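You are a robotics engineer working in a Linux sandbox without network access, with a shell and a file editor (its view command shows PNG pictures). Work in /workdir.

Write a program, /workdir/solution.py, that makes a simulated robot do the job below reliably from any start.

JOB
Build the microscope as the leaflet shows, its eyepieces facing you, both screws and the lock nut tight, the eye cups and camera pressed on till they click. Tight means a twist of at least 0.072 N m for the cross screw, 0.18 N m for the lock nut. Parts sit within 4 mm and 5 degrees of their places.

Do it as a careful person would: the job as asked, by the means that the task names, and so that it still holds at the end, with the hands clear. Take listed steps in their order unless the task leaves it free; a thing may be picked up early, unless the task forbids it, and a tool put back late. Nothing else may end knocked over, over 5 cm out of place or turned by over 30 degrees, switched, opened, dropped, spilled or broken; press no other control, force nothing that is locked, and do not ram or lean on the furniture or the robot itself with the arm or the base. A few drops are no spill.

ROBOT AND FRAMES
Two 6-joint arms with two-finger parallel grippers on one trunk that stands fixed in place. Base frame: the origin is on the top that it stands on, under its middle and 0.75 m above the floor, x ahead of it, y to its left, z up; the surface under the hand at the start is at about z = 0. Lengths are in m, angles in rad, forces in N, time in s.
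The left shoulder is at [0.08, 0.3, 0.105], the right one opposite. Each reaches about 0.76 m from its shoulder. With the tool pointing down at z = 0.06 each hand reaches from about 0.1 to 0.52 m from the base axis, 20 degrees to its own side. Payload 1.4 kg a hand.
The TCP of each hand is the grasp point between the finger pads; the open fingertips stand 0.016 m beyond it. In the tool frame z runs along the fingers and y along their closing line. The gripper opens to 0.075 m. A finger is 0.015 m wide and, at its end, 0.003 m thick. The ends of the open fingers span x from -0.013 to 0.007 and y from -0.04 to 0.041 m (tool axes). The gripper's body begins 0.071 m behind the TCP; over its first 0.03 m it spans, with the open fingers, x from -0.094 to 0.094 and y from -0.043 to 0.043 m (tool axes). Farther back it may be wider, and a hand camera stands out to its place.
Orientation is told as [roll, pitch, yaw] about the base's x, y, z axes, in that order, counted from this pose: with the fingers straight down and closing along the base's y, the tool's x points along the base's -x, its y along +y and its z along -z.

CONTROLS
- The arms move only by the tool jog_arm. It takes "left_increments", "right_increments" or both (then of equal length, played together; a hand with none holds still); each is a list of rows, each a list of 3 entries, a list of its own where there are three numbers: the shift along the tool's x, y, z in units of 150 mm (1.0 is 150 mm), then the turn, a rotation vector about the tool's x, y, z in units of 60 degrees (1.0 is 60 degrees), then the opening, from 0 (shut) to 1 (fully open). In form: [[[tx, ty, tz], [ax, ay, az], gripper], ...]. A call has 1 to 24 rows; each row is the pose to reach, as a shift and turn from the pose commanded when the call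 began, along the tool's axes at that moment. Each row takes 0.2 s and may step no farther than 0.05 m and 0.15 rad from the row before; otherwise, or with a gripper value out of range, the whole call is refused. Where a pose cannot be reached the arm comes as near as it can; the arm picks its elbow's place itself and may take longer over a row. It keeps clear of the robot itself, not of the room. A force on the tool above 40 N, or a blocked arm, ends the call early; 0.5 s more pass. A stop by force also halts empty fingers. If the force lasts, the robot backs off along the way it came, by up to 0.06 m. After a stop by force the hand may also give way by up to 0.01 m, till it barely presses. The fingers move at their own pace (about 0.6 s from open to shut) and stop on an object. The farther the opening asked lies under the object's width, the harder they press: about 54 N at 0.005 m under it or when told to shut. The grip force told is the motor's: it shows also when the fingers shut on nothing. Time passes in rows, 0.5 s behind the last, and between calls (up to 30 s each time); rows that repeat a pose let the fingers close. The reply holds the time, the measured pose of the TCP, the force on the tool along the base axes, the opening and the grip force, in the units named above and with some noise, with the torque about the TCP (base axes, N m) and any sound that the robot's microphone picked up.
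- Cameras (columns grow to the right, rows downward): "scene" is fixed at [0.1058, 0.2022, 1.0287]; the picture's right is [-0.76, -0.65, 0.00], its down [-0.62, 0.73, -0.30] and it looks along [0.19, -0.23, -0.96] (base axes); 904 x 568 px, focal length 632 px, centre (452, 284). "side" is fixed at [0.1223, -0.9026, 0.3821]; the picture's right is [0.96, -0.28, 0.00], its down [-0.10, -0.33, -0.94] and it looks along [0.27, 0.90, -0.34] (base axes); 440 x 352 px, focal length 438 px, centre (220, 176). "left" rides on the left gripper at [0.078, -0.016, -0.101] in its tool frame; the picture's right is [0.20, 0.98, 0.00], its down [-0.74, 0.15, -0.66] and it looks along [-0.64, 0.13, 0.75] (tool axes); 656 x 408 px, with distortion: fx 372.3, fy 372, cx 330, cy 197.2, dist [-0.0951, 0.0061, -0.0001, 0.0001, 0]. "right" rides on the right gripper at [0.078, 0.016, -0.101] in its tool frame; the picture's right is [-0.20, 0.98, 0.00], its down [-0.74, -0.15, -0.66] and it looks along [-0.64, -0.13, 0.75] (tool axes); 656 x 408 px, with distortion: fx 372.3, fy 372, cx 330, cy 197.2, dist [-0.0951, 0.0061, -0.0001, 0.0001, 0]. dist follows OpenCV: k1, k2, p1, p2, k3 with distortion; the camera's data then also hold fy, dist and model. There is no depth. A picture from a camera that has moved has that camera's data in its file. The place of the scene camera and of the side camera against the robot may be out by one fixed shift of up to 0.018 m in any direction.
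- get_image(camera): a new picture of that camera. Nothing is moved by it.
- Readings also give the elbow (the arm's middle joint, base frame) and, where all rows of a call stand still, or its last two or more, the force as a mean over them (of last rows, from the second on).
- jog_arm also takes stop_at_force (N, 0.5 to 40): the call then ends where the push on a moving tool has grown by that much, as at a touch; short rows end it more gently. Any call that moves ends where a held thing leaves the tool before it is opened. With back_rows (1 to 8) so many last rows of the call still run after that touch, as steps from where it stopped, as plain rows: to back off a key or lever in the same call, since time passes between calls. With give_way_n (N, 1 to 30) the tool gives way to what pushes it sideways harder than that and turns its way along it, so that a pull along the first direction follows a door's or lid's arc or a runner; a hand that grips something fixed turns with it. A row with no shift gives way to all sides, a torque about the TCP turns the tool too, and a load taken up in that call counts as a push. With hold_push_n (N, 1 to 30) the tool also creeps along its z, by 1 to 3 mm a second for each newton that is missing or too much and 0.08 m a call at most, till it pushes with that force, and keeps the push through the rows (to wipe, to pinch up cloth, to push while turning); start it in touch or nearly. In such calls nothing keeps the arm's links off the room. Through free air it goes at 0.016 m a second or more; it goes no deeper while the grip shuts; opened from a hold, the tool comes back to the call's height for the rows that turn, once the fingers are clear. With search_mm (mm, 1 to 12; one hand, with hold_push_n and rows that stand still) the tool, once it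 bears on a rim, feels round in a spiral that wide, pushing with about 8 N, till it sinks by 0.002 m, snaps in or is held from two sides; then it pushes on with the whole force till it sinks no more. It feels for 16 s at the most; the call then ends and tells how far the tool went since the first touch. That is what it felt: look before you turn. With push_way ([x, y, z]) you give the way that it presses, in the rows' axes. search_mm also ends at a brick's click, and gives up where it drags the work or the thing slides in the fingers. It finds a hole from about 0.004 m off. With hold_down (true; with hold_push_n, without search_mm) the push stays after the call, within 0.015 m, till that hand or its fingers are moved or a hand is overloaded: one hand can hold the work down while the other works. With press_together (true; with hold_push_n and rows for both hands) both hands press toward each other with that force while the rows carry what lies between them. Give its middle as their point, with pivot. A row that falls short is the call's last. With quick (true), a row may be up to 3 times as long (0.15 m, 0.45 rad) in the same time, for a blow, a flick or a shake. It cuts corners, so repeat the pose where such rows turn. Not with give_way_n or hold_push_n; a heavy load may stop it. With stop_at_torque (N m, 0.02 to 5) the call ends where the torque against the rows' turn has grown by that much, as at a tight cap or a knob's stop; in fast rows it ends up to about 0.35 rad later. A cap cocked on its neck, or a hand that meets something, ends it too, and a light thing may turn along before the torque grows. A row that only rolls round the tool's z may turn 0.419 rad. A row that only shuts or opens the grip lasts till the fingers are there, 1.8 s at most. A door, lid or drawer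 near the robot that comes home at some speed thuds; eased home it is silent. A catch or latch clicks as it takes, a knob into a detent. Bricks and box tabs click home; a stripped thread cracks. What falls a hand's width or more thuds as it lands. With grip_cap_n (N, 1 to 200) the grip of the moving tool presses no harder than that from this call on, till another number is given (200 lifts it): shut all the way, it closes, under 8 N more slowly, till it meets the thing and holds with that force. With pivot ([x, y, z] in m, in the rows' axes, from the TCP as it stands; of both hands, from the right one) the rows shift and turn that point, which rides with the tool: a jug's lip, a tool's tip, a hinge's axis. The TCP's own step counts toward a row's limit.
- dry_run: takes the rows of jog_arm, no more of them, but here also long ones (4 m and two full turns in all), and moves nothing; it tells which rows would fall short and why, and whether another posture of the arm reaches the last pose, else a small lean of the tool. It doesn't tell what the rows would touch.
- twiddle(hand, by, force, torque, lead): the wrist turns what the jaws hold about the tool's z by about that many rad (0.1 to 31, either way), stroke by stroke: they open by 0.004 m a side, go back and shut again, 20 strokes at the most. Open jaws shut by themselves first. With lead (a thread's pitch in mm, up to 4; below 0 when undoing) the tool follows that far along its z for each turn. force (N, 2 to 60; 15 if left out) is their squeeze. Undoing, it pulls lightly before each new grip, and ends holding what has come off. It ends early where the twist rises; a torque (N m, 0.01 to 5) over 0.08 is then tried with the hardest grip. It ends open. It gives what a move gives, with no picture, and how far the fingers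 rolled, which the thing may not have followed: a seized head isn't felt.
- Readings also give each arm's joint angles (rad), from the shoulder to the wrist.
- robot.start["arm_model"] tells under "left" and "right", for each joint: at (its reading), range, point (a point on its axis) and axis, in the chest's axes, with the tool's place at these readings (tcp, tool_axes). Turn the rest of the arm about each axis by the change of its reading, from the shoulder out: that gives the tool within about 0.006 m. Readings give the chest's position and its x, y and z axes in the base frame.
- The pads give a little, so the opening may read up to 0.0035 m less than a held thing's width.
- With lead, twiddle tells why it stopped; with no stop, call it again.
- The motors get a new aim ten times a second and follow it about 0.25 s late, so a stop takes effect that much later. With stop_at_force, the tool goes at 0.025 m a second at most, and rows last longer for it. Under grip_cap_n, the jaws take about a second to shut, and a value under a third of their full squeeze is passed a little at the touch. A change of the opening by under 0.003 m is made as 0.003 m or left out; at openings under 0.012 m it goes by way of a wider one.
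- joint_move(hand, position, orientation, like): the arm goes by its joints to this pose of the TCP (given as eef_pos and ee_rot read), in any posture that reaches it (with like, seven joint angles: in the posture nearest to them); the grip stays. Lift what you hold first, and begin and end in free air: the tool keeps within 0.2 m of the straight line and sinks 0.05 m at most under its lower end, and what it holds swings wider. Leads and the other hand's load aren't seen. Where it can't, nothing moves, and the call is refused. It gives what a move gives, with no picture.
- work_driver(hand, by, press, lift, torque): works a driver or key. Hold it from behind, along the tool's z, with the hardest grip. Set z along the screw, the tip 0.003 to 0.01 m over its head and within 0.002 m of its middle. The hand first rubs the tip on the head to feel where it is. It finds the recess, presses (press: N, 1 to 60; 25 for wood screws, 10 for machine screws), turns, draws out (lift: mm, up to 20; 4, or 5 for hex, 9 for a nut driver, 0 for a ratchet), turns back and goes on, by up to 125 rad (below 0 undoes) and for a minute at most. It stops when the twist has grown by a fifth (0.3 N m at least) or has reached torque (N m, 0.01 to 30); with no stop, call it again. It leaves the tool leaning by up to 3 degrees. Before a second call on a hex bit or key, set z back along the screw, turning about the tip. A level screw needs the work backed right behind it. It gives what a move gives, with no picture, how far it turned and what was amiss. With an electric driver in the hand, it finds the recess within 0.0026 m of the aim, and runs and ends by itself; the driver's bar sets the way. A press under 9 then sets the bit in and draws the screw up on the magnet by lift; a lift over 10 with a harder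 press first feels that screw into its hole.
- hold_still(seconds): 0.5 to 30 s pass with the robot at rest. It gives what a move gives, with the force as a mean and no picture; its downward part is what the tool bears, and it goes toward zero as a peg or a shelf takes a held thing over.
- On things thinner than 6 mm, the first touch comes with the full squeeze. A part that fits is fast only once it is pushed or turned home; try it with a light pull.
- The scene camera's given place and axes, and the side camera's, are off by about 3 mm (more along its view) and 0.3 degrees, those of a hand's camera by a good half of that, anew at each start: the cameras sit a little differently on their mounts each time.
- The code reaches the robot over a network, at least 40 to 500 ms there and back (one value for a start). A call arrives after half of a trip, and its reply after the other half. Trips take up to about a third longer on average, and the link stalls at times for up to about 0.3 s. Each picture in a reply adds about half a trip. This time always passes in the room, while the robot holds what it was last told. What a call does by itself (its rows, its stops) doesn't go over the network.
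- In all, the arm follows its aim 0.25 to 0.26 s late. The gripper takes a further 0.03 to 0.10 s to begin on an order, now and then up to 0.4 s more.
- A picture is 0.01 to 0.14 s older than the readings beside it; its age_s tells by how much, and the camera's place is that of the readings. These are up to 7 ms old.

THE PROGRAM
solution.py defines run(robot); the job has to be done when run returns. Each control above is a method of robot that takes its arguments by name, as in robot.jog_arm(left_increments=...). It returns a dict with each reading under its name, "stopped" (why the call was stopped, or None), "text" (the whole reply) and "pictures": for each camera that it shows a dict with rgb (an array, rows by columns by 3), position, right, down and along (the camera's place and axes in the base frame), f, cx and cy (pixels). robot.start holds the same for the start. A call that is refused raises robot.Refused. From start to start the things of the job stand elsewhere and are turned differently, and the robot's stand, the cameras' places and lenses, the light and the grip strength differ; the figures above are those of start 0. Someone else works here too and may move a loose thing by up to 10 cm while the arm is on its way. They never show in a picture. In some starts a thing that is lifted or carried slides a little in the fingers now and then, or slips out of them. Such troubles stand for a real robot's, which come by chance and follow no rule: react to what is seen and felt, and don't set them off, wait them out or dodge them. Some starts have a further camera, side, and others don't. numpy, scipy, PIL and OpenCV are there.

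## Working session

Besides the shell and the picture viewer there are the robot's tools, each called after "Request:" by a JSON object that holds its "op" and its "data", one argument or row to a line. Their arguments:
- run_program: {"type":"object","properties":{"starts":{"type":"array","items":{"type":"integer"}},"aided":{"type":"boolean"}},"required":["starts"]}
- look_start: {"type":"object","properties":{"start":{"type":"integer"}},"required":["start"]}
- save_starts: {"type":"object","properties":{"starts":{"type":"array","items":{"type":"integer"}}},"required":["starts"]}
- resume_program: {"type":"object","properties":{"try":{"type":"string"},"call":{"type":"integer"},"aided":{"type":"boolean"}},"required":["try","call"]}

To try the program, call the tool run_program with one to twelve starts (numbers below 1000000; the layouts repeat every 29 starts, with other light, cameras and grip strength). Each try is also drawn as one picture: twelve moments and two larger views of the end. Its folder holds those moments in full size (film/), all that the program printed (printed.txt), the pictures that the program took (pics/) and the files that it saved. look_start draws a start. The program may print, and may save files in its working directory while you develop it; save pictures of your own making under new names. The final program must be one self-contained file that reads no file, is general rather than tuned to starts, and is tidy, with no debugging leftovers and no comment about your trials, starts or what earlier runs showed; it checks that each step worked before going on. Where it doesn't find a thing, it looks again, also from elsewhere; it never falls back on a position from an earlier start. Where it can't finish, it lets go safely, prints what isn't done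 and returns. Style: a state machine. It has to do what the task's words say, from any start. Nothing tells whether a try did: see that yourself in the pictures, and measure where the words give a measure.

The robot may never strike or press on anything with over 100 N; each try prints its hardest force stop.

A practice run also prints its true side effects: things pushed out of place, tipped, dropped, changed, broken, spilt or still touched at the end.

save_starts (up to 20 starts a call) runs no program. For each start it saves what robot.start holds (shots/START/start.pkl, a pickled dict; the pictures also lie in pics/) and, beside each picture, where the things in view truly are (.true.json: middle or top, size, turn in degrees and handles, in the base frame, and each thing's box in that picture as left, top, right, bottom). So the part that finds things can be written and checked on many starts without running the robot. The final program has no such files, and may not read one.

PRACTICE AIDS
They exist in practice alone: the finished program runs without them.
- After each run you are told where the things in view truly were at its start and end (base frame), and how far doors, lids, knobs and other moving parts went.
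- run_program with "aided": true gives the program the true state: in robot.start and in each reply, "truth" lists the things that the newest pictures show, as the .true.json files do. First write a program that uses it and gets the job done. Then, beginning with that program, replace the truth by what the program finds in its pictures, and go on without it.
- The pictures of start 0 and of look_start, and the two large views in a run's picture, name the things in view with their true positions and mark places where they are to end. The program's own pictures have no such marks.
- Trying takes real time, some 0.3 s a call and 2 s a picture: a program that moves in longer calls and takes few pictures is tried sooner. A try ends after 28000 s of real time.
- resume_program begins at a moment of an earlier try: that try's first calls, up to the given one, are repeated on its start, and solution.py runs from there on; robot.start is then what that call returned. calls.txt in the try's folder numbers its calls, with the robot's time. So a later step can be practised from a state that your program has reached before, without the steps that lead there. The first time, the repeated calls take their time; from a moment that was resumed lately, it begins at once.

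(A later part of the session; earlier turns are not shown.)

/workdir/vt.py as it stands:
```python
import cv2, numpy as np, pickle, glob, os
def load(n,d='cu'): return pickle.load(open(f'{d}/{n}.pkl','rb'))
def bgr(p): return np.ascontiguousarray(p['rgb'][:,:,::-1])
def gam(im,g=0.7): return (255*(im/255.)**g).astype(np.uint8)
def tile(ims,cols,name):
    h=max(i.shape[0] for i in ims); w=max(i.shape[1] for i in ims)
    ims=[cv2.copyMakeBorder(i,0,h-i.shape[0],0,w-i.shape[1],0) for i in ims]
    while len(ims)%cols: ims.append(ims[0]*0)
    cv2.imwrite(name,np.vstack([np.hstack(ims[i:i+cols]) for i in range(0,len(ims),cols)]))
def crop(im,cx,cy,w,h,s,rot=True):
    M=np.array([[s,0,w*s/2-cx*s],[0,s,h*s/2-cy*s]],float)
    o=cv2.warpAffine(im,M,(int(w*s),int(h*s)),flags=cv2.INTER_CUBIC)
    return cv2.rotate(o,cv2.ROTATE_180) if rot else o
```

```bash
cd /workdir; cat src/h_find.py src/j_arm.py
```

```text
from g_world import *
# ---------------------------------------------------------------------------------------------
# Finding things in a picture: patches that aren't table are compared with each kind's looks.

# For each colour, the least and most brightness and paleness of a top, then of a wall.
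# Both are reckoned against the table: paleness 0 is its hue, 1 is grey, and more is bluish.
LOOKS = {WHITE: (-0.4, 9, 0.5, 1.6, -1.0, 9, -0.2, 1.6), BLACK: (-9, -0.25, 0.0, 1.75, -9, -0.45, -0.5, 1.75),
         GREY: (-0.8, 0.25, 0.4, 1.7, -9, 0.0, -0.3, 1.7), STEEL: (-0.8, 9, 0.35, 1.7, -1.1, 9, -0.4, 1.7),
         BLUE: (-9, 9, 1.75, 99, -9, 9, 1.3, 99), LENS: (-9, 9, 1.0, 99, -9, 9, 0.5, 99),
         RED: (-9, 9, -99, 99, -9, 9, -99, 99), YELLOW: (-0.6, 9, -99, 0.5, -9, 9, -99, 0.5),
         PAPER: (-1.5, 9, 0.3, 9, -1.5, 9, 0.3, 9), PINE: (-0.5, 9, -0.9, 0.35, -1.2, 9, -0.9, 0.35)}
AROUND = 2 * WOOD


class Search:
    """What a view shows besides the known things."""

    def __init__(self, world, view):
        self.world, self.view, self.picture = world, view, view.picture
        self.back = inv(view.camera.T)
        self.bodies = [(shape, self.back @ T) for shape, T in ROBOT]
        self.explain()
        self.maps, self.strangers = self.classify(), []

    def explain(self, but=None):
        """Masks out the robot and the known things."""
        self.open = self.picture.free.copy()
        self.others = [(t.shape, self.back @ t.T) for t in self.view.amount if t.known and t is not but] + self.bodies
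        for shape, T in self.others:
            for solid in shape.solids:
                self.picture.cover(apply(T, solid.corners), 6 if shape is LEAFLET.shape else 3, self.open)

    def on_table(self, uv, z=0.0):
        T = inv(self.back)
        rays = self.picture.rays(uv) @ T[:3, :3].T
        return T[:3, 3] + rays * ((z - T[2, 3]) / np.minimum(rays[:, 2:], -1e-3))

    def classify(self):
        """For each colour and side, a map of how much each pixel speaks for it; None with no table in view."""
        g = np.log(self.picture.image + 10)
        light, red, yellow = g.mean(-1), g[..., 0] - g[..., 1], g[..., 1] - g[..., 2]
        uv = np.argwhere(self.open[::4, ::4])[:, ::-1] * 4
        x, y, _ = self.on_table(uv).T
        u, v = uv[(x > -0.03) & (x < 0.6) & (y > -0.7) & (y < 0.6)].T
        warm = (red[v, u] > 0.08) & (red[v, u] < 0.42) & (yellow[v, u] > 0.22) & (yellow[v, u] < 0.55)
        if warm.sum() < 300:
            return None
        u, v = u[warm], v[warm]
        red, yellow = red - np.median(red[v, u]), yellow - np.median(yellow[v, u])
        pale = -(0.18 * red + 0.25 * yellow) / 0.095
        hue = (np.abs(pale) < 0.35) & (red < 0.15)
        share = (hue & (light > np.median(light[v, u]) - 0.7)).astype(np.float32)
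        light = light - (cv2.blur(light * share, (101, 101)) + 0.02 * np.median(light[v, u])) / (cv2.blur(share, (101, 101)) + 0.02)
        self.wood = hue & (light > -0.6)
        uv = np.argwhere(cv2.erode((self.wood & self.open)[::2, ::2], np.ones((3, 3), np.uint8)))[:, ::-1] * 2
        x, y, _ = self.on_table(uv).T
        uv = np.vstack([uv[(x > -0.08) & (x < 0.72) & (np.abs(y) < 0.86)], np.c_[u, v][:3]])
        self.top = cv2.fillConvexPoly(np.zeros_like(self.open), cv2.convexHull(uv.astype(np.int32)), 1)
        maps = np.zeros((2 * len(ALBEDO), *light.shape), np.float32)
        maps[AROUND] = np.where(self.wood, 1, -1)
        for colour, limits in LOOKS.items():
            for side, (dark, bright, least, most) in enumerate((limits[:4], limits[4:])):
                fits = (light > dark) & (light < bright) & (pale > least) & (pale < most) & ((red > 0.2) == (colour == RED))
                maps[2 * colour + side] = np.where(fits, np.where(self.wood, 0.3, 1), -1)
        return maps

    def pattern(self, shape, T, count):
        """Points over a body as the camera sees it and on the table round it, with the map for each."""
        uv = self.picture.project(apply(self.back @ T, shape.rows[:, :3]))
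        low, high = np.clip([uv.min(0), uv.max(0)], -60, np.array(self.open.shape[::-1]) + 60)
        step = max(math.sqrt(np.prod(high - low) / count), 1.0)
        rim = math.ceil(2.0 / step) + 1
        us, vs = (np.arange(a - (rim + 1) * step, b + (rim + 2) * step, step) for a, b in zip(low, high))
        uv = grid(us, vs, 0)[:, :2]
        rays = self.picture.rays(uv)
        depth, what = cast([(shape, self.back @ T)], rays)
        inside = (what[:, 0] == 0).reshape(len(vs), len(us)).astype(np.uint8)
        near, far = (cv2.dilate(inside, np.ones((2 * k + 1,) * 2, np.uint8)).ravel() > 0 for k in (rim - 1, rim))
        around, inside = self.on_table(uv[far & ~near]), inside.ravel() > 0
        around = around[around[:, 0] < 0.67]
        points = np.vstack([apply(inv(self.back), rays[inside] * depth[inside, None]), around])
        return points, np.r_[2 * what[inside, 3] + (what[inside, 2] > 0), np.full(len(around), AROUND)].astype(int)

    def likeness(self, shape, T, shifts=np.zeros((1, 3)), count=900):
        """How well the colours in and round a body agree with the picture, under each shift."""
        points, labels = self.pattern(shape, T, count)
        uv = self.picture.project(apply(self.back, points + shifts[:, None]))
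        u, v = np.moveaxis(np.clip(np.round(uv).astype(int), 0, np.array(self.open.shape[::-1]) - 1), -1, 0)
        votes, least = self.maps[labels, v, u] * self.open[v, u], 0.3 if shape is LEAFLET.shape else 0.75
        inner, outer = (votes[:, part].sum(1) / np.maximum(self.open[v, u][:, part].sum(1), least * part.sum() + 1)
                        for part in (labels != AROUND, labels == AROUND))
        return 0.6 * inner + 0.4 * outer

    def guess(self, kind, middle, reach, rests, yaws):
        """The pose near a point at which the colours agree best, and how well."""
        steps = np.linspace(-reach, reach, 11)
        shifts, best = grid(steps, steps, 0.0), (-1.0, None)
        for rest in rests:
            lying = rest[2, 2] < 0.9
            for yaw in yaws or np.arange(0, 360 // (1 if lying else kind.folds or 360), 15):
                T = rz(yaw * DEG) @ rest
                T = shift(*(middle - apply(T, kind.shape.centre))[:2], 0) @ T
                scores = self.likeness(kind.shape, T, shifts, 150)
                best = max(best, (scores.max(), pose(shifts[scores.argmax()]) @ T), key=lambda b: b[0])
        return best

    def patches(self):
        """The middle, width and mean votes of each patch that is neither table nor known, the largest first."""
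        strange = cv2.morphologyEx((self.open & ~self.wood).astype(np.uint8), cv2.MORPH_CLOSE, np.ones((3, 3), np.uint8))
        found = []
        for neck in (1, 5, 11):
            mask = cv2.morphologyEx(strange & self.top, cv2.MORPH_OPEN, cv2.getStructuringElement(cv2.MORPH_ELLIPSE, (neck, neck)))
            count, labels, stats, middles = cv2.connectedComponentsWithStats(mask)
            for k in sorted(range(1, count), key=lambda k: -stats[k, 4]):
                x, y, w, h, area = stats[k]
                place = self.on_table(middles[k][None])[0]
                scale = apply(self.back, place)[2] / self.picture.f[0]
                own = labels[y:y + h, x:x + w] == k
                if (area > 5 * neck ** 2 and 0 < scale < 3 * MM and self.world.may_hold(place)
                        and self.open[y:y + h, x:x + w][own].mean() > 0.7):
                    found.append((middles[k], math.sqrt(area), scale, (self.maps[:, y:y + h, x:x + w][:, own] > 0).mean(1)))
        return found

    def confirm(self, kind, T, metres, degrees):
        """Fits a guess to the edges. Gives its worth and pose."""
        if not (kind.folds or T[2, 2] < 0.9):
            degrees = 0.1
        A = adjoint(inv(T) @ self.view.camera.T)
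        prior = on_table(T, metres, degrees) + A @ self.view.camera.doubt() @ A.T
        fit = Fit(self.picture, [(kind.shape, self.back @ T)] + self.others, prior)
        if fit.amount < 5 or fit.solve().quality < SEEN:
            return 0.0, T
        T = inv(self.back) @ fit.T
        return fit.quality + self.likeness(kind.shape, T)[0], T

    def best_turn(self, kind, T, worth):
        """The best of a pose and of those turned from it that may be taken for it."""
        middle = apply(T, kind.shape.centre)
        turns = [(180,), (-20, 20, 70, 90, 110)][kind.folds == 2] if kind.folds or T[2, 2] < 0.9 else ()
        return max([(worth, T)] + [self.confirm(kind, about(middle, rz(a * DEG)) @ T, 2 * MM, 6) for a in turns], key=lambda f: f[0])

    def adopt(self, thing, T):
        """Takes a thing to be at rest at about T, and lets this view place it."""
        rest = min(thing.kind.rests, key=lambda rest: norm(rest[2] - T[2]))
        level = turn_onto(T[:3, :3] @ rest[2, :3], UP) @ pose(R=T[:3, :3])
        middle = apply(T, thing.shape.centre)
        eye = self.view.camera.T[:3, 3]
        height = apply(rest, thing.shape.centre)[2]
        middle = eye + (middle - eye) * (height - eye[2]) / (middle[2] - eye[2])
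        thing.put(pose(middle) @ level @ pose(-thing.shape.centre), 0.03, 20)
        camera = self.view.camera
        error = twist(inv(inv(camera.T) @ thing.T) @ self.back @ T)
        thing.measure(camera, error, loosely(thing.shape, 0.004 * norm(middle - eye), 2))
        self.world.observe(self.view, thing)
        thing.grain = self.grain(thing)
        self.explain()

    def grain(self, thing):
        return norm(apply(self.back @ thing.T, thing.shape.centre)) / self.picture.f[0]

    def review(self, thing):
        """Checks a loose thing that isn't seen where it should be, or is seen finer than before."""
        self.explain(thing)
        uv = self.picture.project(apply(self.back @ thing.T, thing.kind.skin))
        if (self.picture.sample(self.open, uv, cv2.INTER_NEAREST) > 0).mean() > 0.7:
            worth = self.view.quality[thing] + self.likeness(thing.shape, thing.T)[0]
            best, T = self.best_turn(thing.kind, thing.T, worth + 0.05)
            note("   review", thing.kind.name, worth, best)
            if best < 1.1:
                thing.known = False
            elif best > worth + 0.05:
                self.adopt(thing, T)
            thing.grain = min(thing.grain, self.grain(thing))
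        self.explain()

    def run(self, fallen=False):
        """Looks for the things that aren't known. With fallen, also for such as lie on their sides."""
        if self.maps is None:
            return
        for thing in list(self.view.quality):
            if thing.loose and (self.view.lacks(thing) and self.grain(thing) < 2 * thing.grain or self.grain(thing) < 0.7 * thing.grain):
                self.review(thing)
        for thing in self.world.things[-2:]:
            if not thing.known:
                guesses = [self.guess(LEAFLET, (0.6, y, 0), 0.06, LEAFLET.rests, (-8, 0, 8)) for y in np.arange(-0.6, 0.7, 0.12)]
                score, T = max(guesses, key=lambda g: g[0])
                worth, T = self.confirm(LEAFLET, T, 8 * MM, 3) if score > 0.5 else (0, T)
                note("   leaflet", score, worth, T[:2, 3], yaw_of(T) / DEG)
                if worth < 1.2:
                    break
                self.adopt(thing, T)
        tried, patches = [], self.patches()
        while patches:
            middle, width, scale, votes = patches.pop(0)
            if all(norm(np.r_[middle, 2 * width] - other) > 0.25 * width for other in tried):
                tried.append(np.r_[middle, 2 * width])
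                if self.identify(middle, width * scale, scale, votes, fallen):
                    patches = self.patches()
        self.strangers = [self.on_table(middle[None])[0] for middle, width, scale, _ in self.patches() if 5 * MM < width * scale < 0.1]
        self.chart()

    def identify(self, middle, size, scale, votes, fallen):
        """Tells whether a patch is one of the things that aren't known."""
        wanted, guesses = {t.kind: t for t in self.world.things[:-2] if not t.known}, []
        for kind in wanted:
            if (kind.sizes[0] < size < kind.sizes[1] and kind.shape.radius > 10 * scale
                    and votes[kind.colours].max() > 0.25):
                rests = kind.rests if fallen else kind.rests[:1]
                place = self.on_table(middle[None], apply(rests[0], kind.shape.centre)[2] if kind is not COLUMN else 0.03)[0]
                reach = 0.4 * kind.shape.radius + 2 * MM
                guesses.append((*self.guess(kind, place, reach, rests, None), kind, reach))
        if BLOCK in wanted and size < 8 * MM and scale < 1.5 * MM and votes[2 * BLACK] > 0.25:
            x, y, _ = self.on_table(middle[None], BLOCK.shape.high[2])[0]
            poses = [shift(x, y, 0) @ rz(a * DEG) @ mm(18, 0, 0) for a in range(0, 360, 6)]
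            T = min(poses, key=lambda T: self.picture.sample(self.picture.image, self.picture.project(apply(self.back @ T, [(0.018, 0, 0.011)]))).sum())
            guesses.append((1.0, T, BLOCK, 4 * MM))
        found = [(*self.confirm(kind, T, reach / 8 + MM, 6), kind)
                 for score, T, kind, reach in sorted(guesses, key=lambda g: -g[0])[:3] if score > 0.35]
        worth, T, kind = max(found, key=lambda f: f[0], default=(0, None, None))
        if found:
            note("   patch", middle.round(), size * 1000, scale * 1000, *["%s %.2f" % (f[2].name, f[0]) for f in found])
        if worth > 1.0:
            worth, T = self.best_turn(kind, T, worth)
        if worth > 1.3:
            self.adopt(wanted[kind], T)
        return worth > 1.3

    def chart(self):
        table = self.world.table
        seen = apply(self.back, table.points)
        uv = self.picture.project(seen)
        near = (seen[:, 2] > 0.05) & (np.hypot(seen[:, 0], seen[:, 1]) < 1.3 * seen[:, 2])
        wood, taken = (near & (self.picture.sample(self.open & mask, uv, cv2.INTER_NEAREST) > 0) for mask in (self.wood, ~self.wood))
        table.mark(wood, taken, self.world.known())
from i_plan import *
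# ---------------------------------------------------------------------------------------------
# Moving an arm. Goals are true poses of the tool; what is sent is in terms of its readings.

FULL = 75 * MM


class Trouble(Exception):
    """Something has not gone as planned."""

    weight = 1


class Stuck(Trouble):
    """No way to go on is found among the things as they are believed to stand."""

    weight = 4


class Lost(Trouble):
    """A thing is not where it was believed to be."""

    def __init__(self, thing):
        super().__init__("the %s is not in its place" % thing.kind.name)
        self.thing = thing


class Arm:
    def __init__(self, robot, world, hand):
        self.robot, self.world, self.hand, self.tool = robot, world, hand, world.tools[hand]
        self.aim = self.told = told_pose(robot.start, hand)
        self.opening, self.cap, self.reply, self.holding = FULL, 200, robot.start, 0.0
        self.lead, self.camera_offsets = np.zeros(6), []
        self.read_picture(robot.start["pictures"][hand])

    def read_picture(self, data):
        """A picture's camera data are a newer reading of the pose, with a small fixed offset."""
        T = camera_pose(data) @ inv(MOUNT[self.hand])
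        self.camera_offsets.append(T[:3, 3] - told_pose(self.reply, self.hand)[:3, 3])
        self.told = pose(-np.median(self.camera_offsets, 0)) @ T
        self.tool.read(self.told)

    @property
    def held(self):
        return next((thing for thing in self.world.known() if thing.parent is self.tool), None)

    @property
    def force(self):
        return np.array(self.reply[self.hand + "_wrist_force"])

    def play(self, goals, **options):
        """Sends poses as rows, and tells whether all of them were played."""
        poses = [self.aim]
        for T in goals:
            x = twist(inv(poses[-1]) @ T)
            n = int(max(norm(x[:3]) / 0.045, norm(x[3:]) / 0.14)) + 1
            poses += [poses[-1] @ nudge(x * (i + 1) / n) for i in range(n)]
        for k in range(1, len(poses), 20):
            steps = [twist(inv(self.aim) @ T) for T in poses[k:k + 20]]
            rows = [[(x[:3] / 0.15).tolist(), (x[3:] / (60 * DEG)).tolist(), self.opening / FULL] for x in steps]
            self.reply = self.robot.jog_arm(**{self.hand + "_increments": rows}, **options)
            azimuths = np.array([wrist_azimuth(self.hand, T) for T in poses[k:k + 20]])
            swings = [a for a in azimuths[-1] - azimuths if abs(a) > 0.6 * DEG]
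            self.aim, self.told = poses[k:k + 20][-1], told_pose(self.reply, self.hand)
            self.tool.read(self.told, swings[-1] if swings else 0.0)
            self.tool.width = self.reply[self.hand + "_gripper_width"]
            self.world.listen(self.reply)
            if self.held and self.tool.width < self.holding - 4 * MM:
                self.aim, self.lead = self.told, np.zeros(6)
                raise Lost(self.held)
            if self.reply["stopped"] or "out of reach" in self.reply["text"] or "would meet" in self.reply["text"]:
                self.aim, self.lead = self.told, np.zeros(6)
                return False
        return True

    def joints_for(self, T):
        q = self.tool.joints_for(T)
        if joint_room(q) < -0.03:
            raise Trouble("the %s arm does not reach" % self.hand)
        return q

    def command(self, T, push=None):
        """The pose to ask for so that the tool truly comes to T, and there pushes with the fingertips if it is to."""
        q = self.joints_for(T)
        X = forward(self.hand, q if push is None else np.clip(q + self.tool.leading(q, FINGERTIP, push), JOINT_LOW, JOINT_HIGH))
        return pose(X[:3, 3] + self.lead[:3], rotation(self.lead[3:]) @ X[:3, :3])

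    def glide(self, goals, pace=0.01, **options):
        """Goes along straight lines through the goals, by pace metres a row."""
        poses = []
        for start, T in zip([self.tool.T] + goals, goals):
            x = twist(inv(start) @ T)
            n = int(max(norm(x[:3]) / pace, norm(x[3:]) / min(10 * pace, 0.12))) + 1
            poses += [self.command(between(start, T, (k + 1) / n)) for k in range(n)]
        return self.play(poses, **options)

    def settle(self, T, tolerance, point=(0, 0, 0), axis=UP):
        """Creeps to T till a point of the tool is within tolerance of its place there, and less nearly along an axis.

        Small shifts come out more exactly than turns do, so the tool is turned only where it has to be.
        Where something holds it up, it doesn't push on."""
        tries = []
        for _ in range(8):
            q, place = self.joints_for(T), apply(self.told, point)
            X = forward(self.hand, q)
            error, turn = apply(X, point) - place, rotvec(X[:3, :3] @ self.told[:3, :3].T)
            turn = 0.8 * turn * (norm(turn) > 0.5 * DEG + 5 * tolerance)
            if norm(error - 0.5 * axis * (axis @ error)) < tolerance and not turn.any() or norm(self.aim[:3, 3] - X[:3, 3]) > 0.025:
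                break
            tries.append((norm(error), self.aim))
            if len(tries) > 2 and 1 * MM < tries[-1][0] > 0.6 * tries[-3][0]:
                note("   held up", error * 1000)
                self.play([tries[-3][1]])
                break
            swing = wrist_azimuth(self.hand, pose(error) @ self.told) - self.tool.q[0]
            q[0] += (self.tool.slack + math.copysign(Tool.PLAY, swing)) * (abs(swing) > 0.04 * DEG)
            self.play([pose(apply(forward(self.hand, q), point) - place) @ about(place, nudge(np.r_[0, 0, 0, turn])) @ self.aim])
        self.keep_aim(T)

    def keep_aim(self, T):
        """Takes the present command as the one that brings the tool to T."""
        X = forward(self.hand, self.joints_for(T))
        self.lead = np.r_[self.aim[:3, 3] - X[:3, 3], rotvec(self.aim[:3, :3] @ X[:3, :3].T)]

    def travel(self, q, opening=None, floor=0.0):
        """Goes to these joint readings on a path that is clear of everything."""
        held = self.held
        space = Space(self.world, self.hand, [(t.shape, t.T) for t in self.world.known() if t is not held], floor=floor)
        if held:
            path = space.path(self.tool.q, q, self.tool.width, apply(held.local, held.kind.skin))
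        else:
            self.opening = self.opening if opening is None else opening
            path = space.path(self.tool.q, q, max(self.opening, self.tool.width))
        if path is None:
            self.world.refused.append((self.hand, q))
            raise Trouble("the %s arm finds no free path" % self.hand)
        poses, start = [], inverse(self.hand, self.aim)
        for a, b in zip([self.tool.q if start is None else start] + path, path):
            poses += joint_rows(self.hand, a, b)
        self.lead = np.zeros(6)
        if not self.play(poses) and np.abs(self.tool.q - q).max() > 0.06:
            self.world.refused.append((self.hand, q))
            raise Trouble("the %s arm was stopped on its way" % self.hand)
        self.aim = between(self.aim, self.told, 0.25)

    def grip(self, opening, cap=None, then=(), **options):
        """Opens or shuts the fingers, then goes on through some poses. Gives the width."""
        self.opening = opening
        if cap is not None and cap != self.cap:
            self.cap = options["grip_cap_n"] = cap
        self.play([self.aim, *then], **options)
        return self.tool.width


def joint_rows(hand, a, b):
    """Tool poses along a line of joint angles, with a gentle start and end."""
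    frames = [forward(hand, a + (b - a) * s) for s in np.linspace(0, 1, 13)]
    steps = np.array([twist(inv(A) @ B) for A, B in zip(frames, frames[1:])])
    rows = 12 * max(np.linalg.norm(steps[:, :3], axis=1).max() / 0.04, np.linalg.norm(steps[:, 3:], axis=1).max() / 0.125)
    speeds = np.r_[0.25, 0.6, np.ones(max(math.ceil(rows - 1.7), 0)), 0.55, 0.22, 0.08] if rows > 0.35 else np.ones(1)
    return [forward(hand, a + (b - a) * s) for s in np.cumsum(speeds) / speeds.sum()]
```

```bash
cd /workdir; cat dev.py fixes.py rs.sh lg.sh sub.py solution.py; sed -n 1,200p src/f_belief.py
```

```text
# dev harness: call counting, checkpoints, overlays, truth
import sys,os,pickle,json,time,io
sys.path[:0]=['/workdir','/workdir/src']
import importlib
MODS=sorted(f[:-3] for f in os.listdir('/workdir/src') if f.endswith('.py'))
top=importlib.import_module(MODS[-1]); globals().update({k:v for k,v in vars(top).items() if not k.startswith('__')})
import dv
from t6 import KN,truth_pose,things_of,LEAF,desc
import resource
def fmt(x):
    if isinstance(x,np.ndarray):
        if x.shape==(6,): return '[%s|%s]'%(' '.join('%.1f'%(v*1e3) for v in x[:3]),' '.join('%.1f'%(v/DEG) for v in x[3:]))
        return '['+' '.join('%.3g'%v for v in x.ravel())+']'
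    return '%.4g'%x if isinstance(x,float) else str(x)
class Rob:
    def __init__(s,robot): s.r,s.n,s.start,s.Refused,s.t,s.truth=robot,0,robot.start,robot.Refused,0,None; s.log=open('log.txt','w')
    def __getattr__(s,k):
        def f(**kw):
            s.n+=1; r=getattr(s.r,k)(**kw); s.t=r.get('time_s',s.t)
            if 'truth' in r: s.truth=things_of(r['truth'])
            ex=[l for l in r.get('text','').split('\n') if not l.startswith(('time_s','left_','right_','chest','stops so far')) and 'joints allow' not in l and (k!='get_image' or 'heard' in l or 'snap' in l)]
            if ex: s.note('   !',' / '.join(ex)[:400])
            return r
        return f
    def note(s,*a): print(s.n,*map(fmt,a),file=s.log,flush=True)
R=[None]
def _note(*a): R[0].note(*a) if R[0] else print(*map(fmt,a))
for m in MODS:
    if hasattr(sys.modules[m],'note'): sys.modules[m].note=_note; sys.modules[m].desc=desc
note=_note
NAMED={}
for k,v in list(globals().items()):
    if isinstance(v,Kind):
        NAMED[k]=v; NAMED[k+'.s']=v.shape
        for i,g in enumerate(v.grips): NAMED[f'{k}.g{i}']=g
for i,st in enumerate(STEPS): NAMED[f'st{i}']=st
IDS={id(v):k for k,v in NAMED.items()}
class Pk(pickle.Pickler):
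    def persistent_id(s,o): return 'robot' if isinstance(o,Rob) else 'blanks' if type(o) is dict and isinstance(o.get('right'),Picture) else IDS.get(id(o))
class Up(pickle.Unpickler):
    def persistent_load(s,k): return R[0] if k=='robot' else World.blanks if k=='blanks' else NAMED[k]
World.blanks={h:Picture(pickle.load(open('/workdir/shots/1/start.pkl','rb'))['pictures'][h]) for h in HANDS}
def save(obj,tag):
    os.makedirs('ck',exist_ok=True); Pk(open(f'ck/{R[0].n}.pkl','wb')).dump(obj); note('== checkpoint',tag,'t=%.0f cpu=%.0f'%(R[0].t,time.process_time()))
def restore(path):
    if R[0] is not None: R[0].n=int(os.path.basename(path)[:-4])
    return Up(open(path,'rb')).load()
import zlib
_view,_follow=World.view,World.follow
def view(w,data,name):
    if R[0] is not None:
        f=io.BytesIO(); d=dict(data); d['rgb']=cv2.imencode('.png',np.asarray(d['rgb']))[1]; Pk(f).dump((w,d,name)); os.makedirs('o',exist_ok=True)
        open(f'o/{R[0].n or name}.z','wb').write(zlib.compress(f.getvalue(),1))
    return _view(w,data,name)
def brief(v): return ' '.join(f'{t.kind.name.split()[-1][:5]}:{v.amount[t]:.0f}/{q:.2f}' for t,q in v.quality.items())
def follow(w,v,*a,**k):
    _follow(w,v,*a,**k)
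    if R[0] is not None: note('  look',brief(v))
    return v
World.view,World.follow=view,follow
def rundir(r):
    import glob; r=str(r); return glob.glob(f'/workdir/runs/{int(r.split("_")[0]):03d}_start{r.split("_")[1] if "_" in r else "*"}')[0]
def replay(r,n):
    while str(n).isdigit() and int(n)>0 and not os.path.exists(f'{rundir(r)}/o/{n}.z'): n=int(n)-1
    w,d,name=Up(io.BytesIO(zlib.decompress(open(f'{rundir(r)}/o/{n}.z','rb').read()))).load(); d['rgb']=cv2.imdecode(d['rgb'],1)
    return w,d,name
def start(robot):
    R[0]=Rob(robot); return R[0]
def from_truth(w,truth):
    for t in truth:
        k=KN.get(t['name'])
        if k is None: continue
        T=truth_pose(t,k)
        if any(x.kind is k and norm(apply(x.T,k.shape.centre)-apply(T,k.shape.centre))<0.012 for x in w.known()): continue
        x=next((x for x in w.things if x.kind is k and not x.known),None)
        if x: x.put(T,1.5*MM,1.5 if k.folds or k is SCREW else .1)
import o_job,traceback
o_job.desc=desc
UPTO=[99]
def _ck(job):
    job.trouble=job.__dict__.get('trouble')
    save(job,'%s next=%s'%(job.step and job.step.name,job.state and job.state.__name__))
    if len(job.built)-1>=UPTO[0] or R[0].n>3000: job.state=None
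o_job.checkpoint=_ck
def go(robot,resume=None,upto=99,fix=None):
    rob=start(robot); UPTO[0]=upto
    try:
        job=restore(f'/workdir/runs/{resume[0]}/ck/{resume[1]}.pkl') if resume else Job(rob)
        if fix: job=fix(job,rob) or job
        job.run()
    except Exception: note(traceback.format_exc())
Lost.__reduce__=lambda s:(Lost,(s.thing,))
Arm.holding=0.0
World.clicked=False
Thing.rise=UP*HOVER
Thing.play=np.zeros((6,6))
Tool.slack=0.0
World.refused=[]
World.rng=np.random.default_rng(0)
if os.getcwd()=='/workdir' and os.path.exists('v/a.png'): os.remove('v/a.png')
from dev import *
def old(x,rob):
    H,built,st=x; J=Job.__new__(Job); J.hands,J.world,J.built,J.troubles,J.errands=H,H.world,built,0,0
    built['column'].reset(H.world.base,STEPS[3].seat.copy(),loosely(COLUMN.shape,.1*MM,.05))
    J.errand=Errand.__new__(Errand); J.errand.thing=st; J.state=J.turn
    st.reset(H.world.base,STEPS[4].seat@mm(0,0,5),loosely(SCREW.shape,.2*MM,.05))
    return J
def again(J,rob):
    J.state,J.troubles,J.errands,J.robot=J.plan,0,0,rob; J.__dict__.setdefault('tries',collections.Counter()); J.__dict__.setdefault('undone',[])
def head1(J,rob):
    again(J,rob); w=J.world
    h=next(t for t in w.things if t.kind is HEAD); h.local=h.local@mm(0,-6.5,0)
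    J.built['zoom barrel'].local=STEPS[11].seat.copy()
def truthlog(rob):
    l0=Hands.look
    def look(H,*a,**k):
        v=l0(H,*a,**k); s=[f"{t['name']} {t['centre']} {t['yaw']} {t['tilt']}" for t in rob.truth or [] if any(x in t['name'] for x in('cup','camera','head')) and t['centre'][2]>0.2]
        if s: note('   T',s)
        return v
    Hands.look=look
def head2(J,rob):
    head1(J,rob); truthlog(rob)
def cam1(J,rob):
    again(J,rob); truthlog(rob); J.tries.clear(); J.state=J.press
#!/bin/sh
# rs.sh TRY CALL UPTO [fixname]: write a solution.py that resumes the job (TRY - = fresh)
if [ "$1" = - ]; then R=None; else R="('$1',$2)"; fi
printf "import sys; sys.path.insert(0,'/workdir')\nfrom fixes import *\ndef run(robot): go(robot,$R,$3,${4:-None})\n" > /workdir/solution.py
#!/bin/sh
# lg.sh RUN [width] [start] [from call] [to call]: the log without look lines, strokes thinned
grep -v -e '  look' -e '   patch' -e '   review' -e 'next=take' -e 'next=set_down' -e 'next=fit' -e next=check -e next=accept -e next=recover -e '   leaflet' -e nudged -e '   T ' -e ' probe' -e 'held up' /workdir/runs/$(printf %03d $1)_start${3:-*}/log.txt | awk -v f=${4:-0} -v t=${5:-99999} '(($1+0>=f && $1+0<=t) || $1+0==0) && (!/  stroke/ || n++%15==0)' | sed 's/; the commanded pose is now the measured one//; s/== checkpoint/==/' | cut -c1-${2:-200}
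def sub(f,a,b,n=None):
    f=f if '/' in f or not f[1]=='_' else 'src/'+f
    s=open(f).read(); assert a in s,(f,a); open(f,'w').write(s.replace(a,b) if n is None else s.replace(a,b,n))
import sys; sys.path.insert(0,'/workdir')
from fixes import *
def run(robot): go(robot,None,99,None)
from e_kin import *
# ---------------------------------------------------------------------------------------------
# What is believed: one Kalman filter over the errors of the arms, the cameras and the parts.


class Belief:
    def __init__(self):
        self.P, self.members = np.zeros((0, 0)), []

    def enter(self, member, covariance):
        n = len(self.P)
        self.P = np.pad(self.P, (0, 6))
        self.P[n:, n:] = covariance
        self.members.append(member)
        return slice(n, n + 6)

    def observe(self, J, H, b):
        """Takes in a measurement of J times the error, given as information H and b."""
        PJ = self.P @ J.T
        gain = np.linalg.inv(np.eye(len(H)) + H @ J @ PJ)
        error = PJ @ gain @ b
        self.P -= PJ @ gain @ H @ PJ.T
        self.P = (self.P + self.P.T) / 2
        for member in self.members:
            member.correct(error[member.slot])


class Numbers:
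    """Six uncertain numbers."""

    def __init__(self, belief, values, deviations):
        self.x = np.array(values, float)
        self.slot = belief.enter(self, np.diag(np.square(deviations)))

    def correct(self, error):
        self.x += error


class Frame:
    """An uncertain pose, fixed to a parent or (with none) to the table."""

    def __init__(self, belief, parent, T, covariance):
        self.belief, self.parent, self.local = belief, parent, T
        self.slot = belief.enter(self, covariance)

    def correct(self, error):
        self.local = self.local @ nudge(error)

    @property
    def T(self):
        return self.local if self.parent is None else self.parent.T @ self.local

    def sensitivity(self):
        """How the pose moves, in its own axes, with the filter's errors."""
        if self.parent is None:
            J = np.zeros((6, len(self.belief.P)))
        else:
            J = adjoint(inv(self.local)) @ self.parent.sensitivity()
        J[:, self.slot] += np.eye(6)
        return J

    def against(self, other):
        """The pose in the frame of other, and its sensitivity."""
        if other is None:
            return self.T, self.sensitivity()
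        T = inv(other.T) @ self.T
        return T, self.sensitivity() - adjoint(inv(T)) @ other.sensitivity()

    def doubt(self, other=None):
        J = self.against(other)[1]
        return J @ self.belief.P @ J.T

    def attach(self, parent):
        self.local, J = self.against(parent)
        self.parent, P = parent, self.belief.P
        P[self.slot] = J @ P
        P[:, self.slot] = P @ J.T

    def loosen(self, covariance):
        self.belief.P[self.slot, self.slot] += covariance

    def reset(self, parent, T, covariance):
        self.parent, self.local, P = parent, T, self.belief.P
        P[self.slot] = P[:, self.slot] = 0
        self.loosen(covariance)

    def measure(self, other, error, covariance, axes=np.eye(6)):
        """Takes in that the pose against other is off by error, along these of its own axes."""
        H = np.linalg.inv(covariance)
        self.belief.observe(axes @ self.against(other)[1], H, H @ error)


class Tool(Frame):
    """Where a hand truly is. Its own pose is the part of the error that changes with the posture."""

    PLAY = 0.12 * DEG

    def __init__(self, belief, hand, q):
        self.hand, self.q, self.width, self.load, self.slack = hand, q, 75 * MM, 0.0, 0.0
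        self.root = Frame(belief, None, pose(ROOT[hand]), spread(4 * MM, 0.7))
        self.offsets = Numbers(belief, np.zeros(6), np.array([0.7, 0.7, 0.7, 2, 2, 2.5]) * DEG)
        self.give = Numbers(belief, np.array([0, 0.03, 0.02, 0.4, 0.55, 0.6]) * DEG,
                            np.array([0.01, 0.04, 0.06, 0.25, 0.3, 0.3]) * DEG)
        super().__init__(belief, None, np.eye(4), self.wobble())
        self.camera = Frame(belief, self, MOUNT[hand], spread(1.5 * MM, 0.25))

    def wobble(self, degrees=(0.05, 0.04, 0.04, 0.08, 0.09, 0.08), metres=0.2 * MM):
        J = joint_motions(self.hand, self.q) * degrees * DEG
        return J @ J.T + spread(metres, 0.0)

    def torques(self, q):
        """What the weights turn the joints with."""
        torques = np.zeros(6)
        _, upper, fore, wrist, palm, tool = links(self.hand, q)
        masses = ((1.47, upper, (0, 0, 0.13), 2), (0.98, fore, (0, 0, 0.13), 3), (0.47, wrist, (0, 0, 0.04), 4),
                  (0.4, palm, (0, 0, 0), 5), (0.7, tool, (-0.035, 0, -0.087), 6), (self.load, tool, (0, 0, 0), 6))
        places = np.array([T[:3, 3] for T in (upper, upper, fore, wrist, palm, palm)])
        axes = np.array([(0, 0, 1), upper[:3, 1], fore[:3, 1], wrist[:3, 1], -palm[:3, 0], palm[:3, 2]])
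        for mass, T, centre, n in masses:
            lever = apply(T, centre) - places[:n]
            torques[:n] += 9.81 * mass * (lever[:, 0] * axes[:n, 1] - lever[:, 1] * axes[:n, 0])
        return torques

    def sag(self, q):
        """How far the links lie off their motors, by weight and by the play in the gears."""
        torques = self.torques(q)
        return self.give.x * torques + self.PLAY * np.tanh(torques / 0.1) + (self.slack, 0, 0, 0, 0, 0)

    def true_joints(self, q):
        return q + self.offsets.x + self.sag(q)

    def at(self, q):
        return self.root.T @ pose(-ROOT[self.hand]) @ forward(self.hand, self.true_joints(q)) @ self.local

    def frames(self, q):
        """About where the links are at these readings."""
        place = self.root.local @ pose(-ROOT[self.hand])
        return [place @ T for T in links(self.hand, q + self.offsets.x + self.droop)]

    def balls(self, q, opening):
        frames = self.frames(q)
        return np.vstack([moved(frames[5], hand_balls(self.hand, opening)), arm_balls(frames)])

    def rough_joints(self, T):
        """About the readings at which the hand has this pose, or None."""
        q = inverse(self.hand, pose(ROOT[self.hand]) @ inv(self.root.local) @ T)
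        return None if q is None else q - self.offsets.x - self.droop

    def joints_for(self, T):
        q = self.rough_joints(T @ inv(self.local))
        return None if q is None else q + self.droop - self.sag(q)

    def leading(self, q, point, force):
        """How far the command must lead the soft joints for a point of the tool to push with a force."""
        force = forward(self.hand, q)[:3, :3].T @ force
        return joint_motions(self.hand, q).T @ np.r_[force, np.cross(point, force)] * (1 / STIFFNESS + self.give.x)

    @property
    def droop(self):
        return self.give.x * (0, 4, 4, 0.5, 0, 0) + self.PLAY * np.array([0, 1, 1, 1, 0, 0])

    @property
    def T(self):
        return self.at(self.q)

    def sensitivity(self):
        J = adjoint(inv(self.T) @ self.root.T) @ self.root.sensitivity()
        J[:, self.offsets.slot] = joint_motions(self.hand, self.true_joints(self.q))
        J[:, self.give.slot] = J[:, self.offsets.slot] * self.torques(self.q)
        J[:, self.slot] = np.eye(6)
        return J

    def read(self, T, swing=0.0):
        """Takes a new reading of the pose. swing is the first joint's last clear turn, where that is known."""
        q = inverse(self.hand, T)
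        if q is None:
            return
        swing = swing or q[0] - self.q[0]
        kept, P = math.exp(-norm(q - self.q) / 0.5), self.belief.P
        self.q, self.local = q, nudge(kept * twist(self.local))
        slack, self.slack = self.slack, float(np.clip(self.slack - swing, -self.PLAY, self.PLAY))
        P[self.slot] *= kept
        P[:, self.slot] *= kept
        self.loosen((1 - kept ** 2) * self.wobble() + self.wobble(np.eye(6)[0] * 0.2 * abs(slack - self.slack) / DEG, 0))
```

```bash
cd /workdir; cat ov.py t31.py; sed -n 1,130p src/h_space.py
```

```text
# ov.py RUN n1 n2 ... [-r raw] [-b before] [-c x,y,w,h] [-s scale] [-k kindname]: tile overlays
from dev import *
from vt import tile,gam
a=sys.argv[1:]; c=None; s=1.0; kn=None
if '-c' in a: c=list(map(int,a[a.index('-c')+1].split(',')))
if '-s' in a: s=float(a[a.index('-s')+1])
if '-k' in a: kn=a[a.index('-k')+1]
ns=[x for i,x in enumerate(a[1:],1) if x.isdigit() and a[i-1] not in('-s',)]; ims=[]
for n in ns:
    w,d,name=replay(a[0],n); v=w.view(d,name)
    if '-b' not in a: w.follow(v); print(n,brief(v))
    back=inv(v.camera.T); vis=[t for t in w.known() if v.picture.may_show(apply(back@t.T,t.shape.centre),t.shape.radius)]
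    bodies=[(t.shape,back@t.T) for t in vis]; S=max(s,2)
    im=dv.draw(v.picture,bodies,S,ks=[] if '-r' in a else range(len(vis)),g=0.7)
    if kn:
        t=min((t for t in vis if kn in t.kind.name),key=lambda t:norm(apply(back@t.T,t.shape.centre))); uv=v.picture.project(apply(back@t.T,t.shape.centre)); W,H_=(c or [0,0,160,160])[2:]
        cc=[int(max(0,uv[0]-W/2)),int(max(0,uv[1]-H_/2)),W,H_]
    else: cc=c
    if cc: im=im[int(S*cc[1]):int(S*(cc[1]+cc[3])),int(S*cc[0]):int(S*(cc[0]+cc[2]))]
    im=cv2.resize(im,None,fx=s/S,fy=s/S,interpolation=cv2.INTER_AREA); cv2.putText(im,n,(3,14),0,.5,(255,255,255)); ims.append(im)
tile(ims,min(len(ims),max(1,1400//ims[0].shape[1])),'v/a.png')
# why no errand: t31.py RUN n
from dev import *
job=restore(f'{rundir(sys.argv[1])}/ck/{sys.argv[2]}.pkl'); w=job.world; st=job.step
t0=time.time(); F=Fetching(w,st,job.carrier)
for P in F.planners:
    print(st.name,P.thing.T[:3,3].round(3),round(yaw_of(P.thing.T)/DEG),'grips',len(P.grips))
    f=F.fittings(P); print(' fit',len(f),*[desc(s) for s in f[:8]],sep=' | ')
    print(' picks',len(P.all_picks),*[desc(s) for s in P.all_picks[:6]],sep=' | ')
    print(' free picks',*[desc(s) for s in Planner(w,P.thing,F.loose).all_picks[:6]],sep=' | ')
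e=F.errand(True); print(time.time()-t0, e and (e.thing.kind.name,e.fits,desc(e.pick),desc(e.goal),e.goal.T[:2,3]))
from h_find import *
# ---------------------------------------------------------------------------------------------
# Keeping clear of things, and paths round them.

FAR, ROOMY = 0.03, 0.014
PARK = {"right": np.array([-1.2, -0.3, 1.6, 1.0, 0, 0]), "left": np.array([1.2, -0.3, 1.6, 1.0, 0, 0])}


class Space:
    """What one arm has to keep clear of: the table up to a floor, these (shape, pose) pairs and the other arm."""

    def __init__(self, world, hand, bodies, parked=False, floor=0.0):
        self.tool, other = world.tools[hand], world.tools[OTHER[hand]]
        self.table, self.floor, self.rng = world.table, floor, world.rng
        frames = other.frames(PARK[other.hand] if parked else other.q)
        self.other = np.vstack([arm_balls(frames), [*apply(frames[5], (-0.02, 0, -0.07)), 0.11]])
        self.bodies = [(shape, inv(T)) for shape, T in [*bodies, (TRUNK, np.eye(4)), *ROBOT]]
        self.centres = np.array([apply(inv(back), shape.centre) for shape, back in self.bodies])
        self.radii = np.array([shape.radius for shape, _ in self.bodies])

    def distances(self, balls, count=None):
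        """How far each ball is from the first count bodies, up to FAR."""
        P, r = balls[:, :3], balls[:, 3]
        d = np.minimum(self.table.distances(P) - r, FAR)
        middle = (P.min(0) + P.max(0)) / 2
        reach = (np.linalg.norm(P - middle, axis=1) + r).max() + FAR
        for k in np.flatnonzero((np.linalg.norm(self.centres - middle, axis=1) < self.radii + reach)[:count]):
            shape, back = self.bodies[k]
            outside = np.maximum(np.abs(apply(back, P) - shape.centre) - (shape.high - shape.centre), 0)
            j = np.flatnonzero(np.sqrt((outside * outside).sum(1)) - r < d)
            if len(j):
                d[j] = np.minimum(d[j], shape.distance(apply(back, P[j])) - r[j])
        for *centre, radius in self.other[np.linalg.norm(self.other[:, :3] - middle, axis=1) < self.other[:, 3] + reach]:
            d = np.minimum(d, np.linalg.norm(P - centre, axis=1) - r - radius - 0.01)
        return d

    def gaps(self, q, opening, load=None, T=None):
        """The clearance of the fingers with their load, that of the rest of the arm, and the height over the floor."""
        frames = self.tool.frames(q)
        balls = hand_balls(self.tool.hand, opening)
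        if load is not None:
            balls = np.vstack([np.c_[load, np.zeros(len(load))], balls])
        balls = moved(frames[5] if T is None else T, balls)
        d, n = self.distances(balls), len(PALM[self.tool.hand])
        arm = arm_balls(frames)
        hand = moved(frames[5], PALM[self.tool.hand][-7:])
        own = np.linalg.norm(hand[:, None, :3] - arm[:8, :3], axis=2) - hand[:, 3:] - arm[:8, 3] + 0.01
        stretch = frames[0][:3, 0] @ (frames[4][:3, 3] - frames[0][:3, 3]) - 0.04
        body = min(d[-n:].min(), self.distances(arm[2:], -2).min(), own.min(), stretch)
        return d[:-n].min(), body, (balls[:, 2] - balls[:, 3]).min() - self.floor

    def retreat(self, q, opening, load):
        """Joint steps along the shortest straight way out of a tight place. The tool tilts where a joint is at its end."""
        T, gaps = forward(self.tool.hand, q), np.array(self.gaps(q, opening, load))
        low, high, found = np.minimum(q, JOINT_LOW + 0.05), np.maximum(q, JOINT_HIGH - 0.05), []
        for way in (-T[:3, 2], unit(UP - T[:3, 2]), UP, unit(-T[:3, 2] * (1, 1, 0))) if gaps[:2].min() < ROOMY else ():
            steps = [q]
            while len(steps) < 15:
                p, X = steps[-1], pose(way * 0.012 * len(steps)) @ T
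                for _ in range(3):
                    J, error = joint_motions(self.tool.hand, p), twist(inv(forward(self.tool.hand, p)) @ X)
                    scale = np.array([1, 1, 1, 0.05, 0.05, 0.05])
                    step = np.linalg.lstsq(J * scale[:, None], error * scale, rcond=None)[0]
                    J[:, (p + step < low) | (p + step > high)] = 0
                    p = p + np.linalg.lstsq(J * scale[:, None], error * scale, rcond=None)[0]
                now = np.array(self.gaps(p, opening, load))
                if (now < np.minimum(gaps - 1.5 * MM, ROOMY)).any() or np.abs(p - steps[-1]).max() > 0.15 or joint_room(p) < 0:
                    break
                steps.append(p)
                if now[:2].min() > ROOMY:
                    found.append(steps[1:])
                    break
        return min(found, key=len, default=[])

    def path(self, start, goal, opening, load=None):
        """Joint waypoints from start to goal, or None."""
        direct = self.route(start, goal, opening, load, 0)
        if direct:
            return direct
        first, last = ([q] + self.retreat(q, opening, load) for q in (start, goal))
        middle = self.route(first[-1], last[-1], opening, load, 600)
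        return middle and first[1:] + middle + last[-2::-1]

    def route(self, start, goal, opening, load, attempts):
        """Grows random trees from both ends till they meet. The room asked for grows with the distance from the ends."""
        ends = np.array([start, goal])
        tight = np.array([self.gaps(q, opening, load) for q in ends]) - 0.5 * MM

        def free(q):
            away = np.abs(ends - q).max(1, keepdims=True)
            return (self.gaps(q, opening, load) >= np.minimum(tight + 0.04 * away, ROOMY).min(0)).all()

        def joined(a, b):
            n = int(np.abs(b - a) @ (0.5, 0.5, 0.4, 0.25, 0.2, 0.13) / 0.012) + 1
            return all(free(a + (b - a) * (k + 1) / n) for k in sorted(range(n), key=lambda k: -((k + 1) & -(k + 1))))

        if joined(start, goal):
            return [goal]
        rng, trees = self.rng, ([(start, None)], [(goal, None)])
        for attempt in range(attempts):
            side = attempt % 2
            here, there = (tree[rng.integers(len(tree))][0] for tree in (trees[side], trees[1 - side]))
            aim = here + (there - here) * rng.uniform(0, 0.7)
            aim = aim + rng.normal((0, -0.15, -0.1, -0.1, 0, 0), 0.08 + attempt / 400)
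            aim, tips = np.clip(aim, JOINT_LOW + 0.08, JOINT_HIGH - 0.08), []
            for tree in (trees[side], trees[1 - side]):
                node = min(tree, key=lambda node: norm(node[0] - aim))
                if not joined(node[0], aim):
                    break
                tips.append((aim, node))
                tree.append(tips[-1])
            if len(tips) == 2:
                first, second = (chain(tip) for tip in tips[::1 - 2 * side])
                points = first[::-1] + second[1:]
                kept = [0]
                while kept[-1] < len(points) - 1:
                    i = kept[-1]
                    kept.append(next(j for j in range(len(points) - 1, i, -1) if j == i + 1 or joined(points[i], points[j])))
                return [points[i] for i in kept[1:]]
        return None


def chain(node):
    return [node[0]] + (chain(node[1]) if node[1] else [])
```

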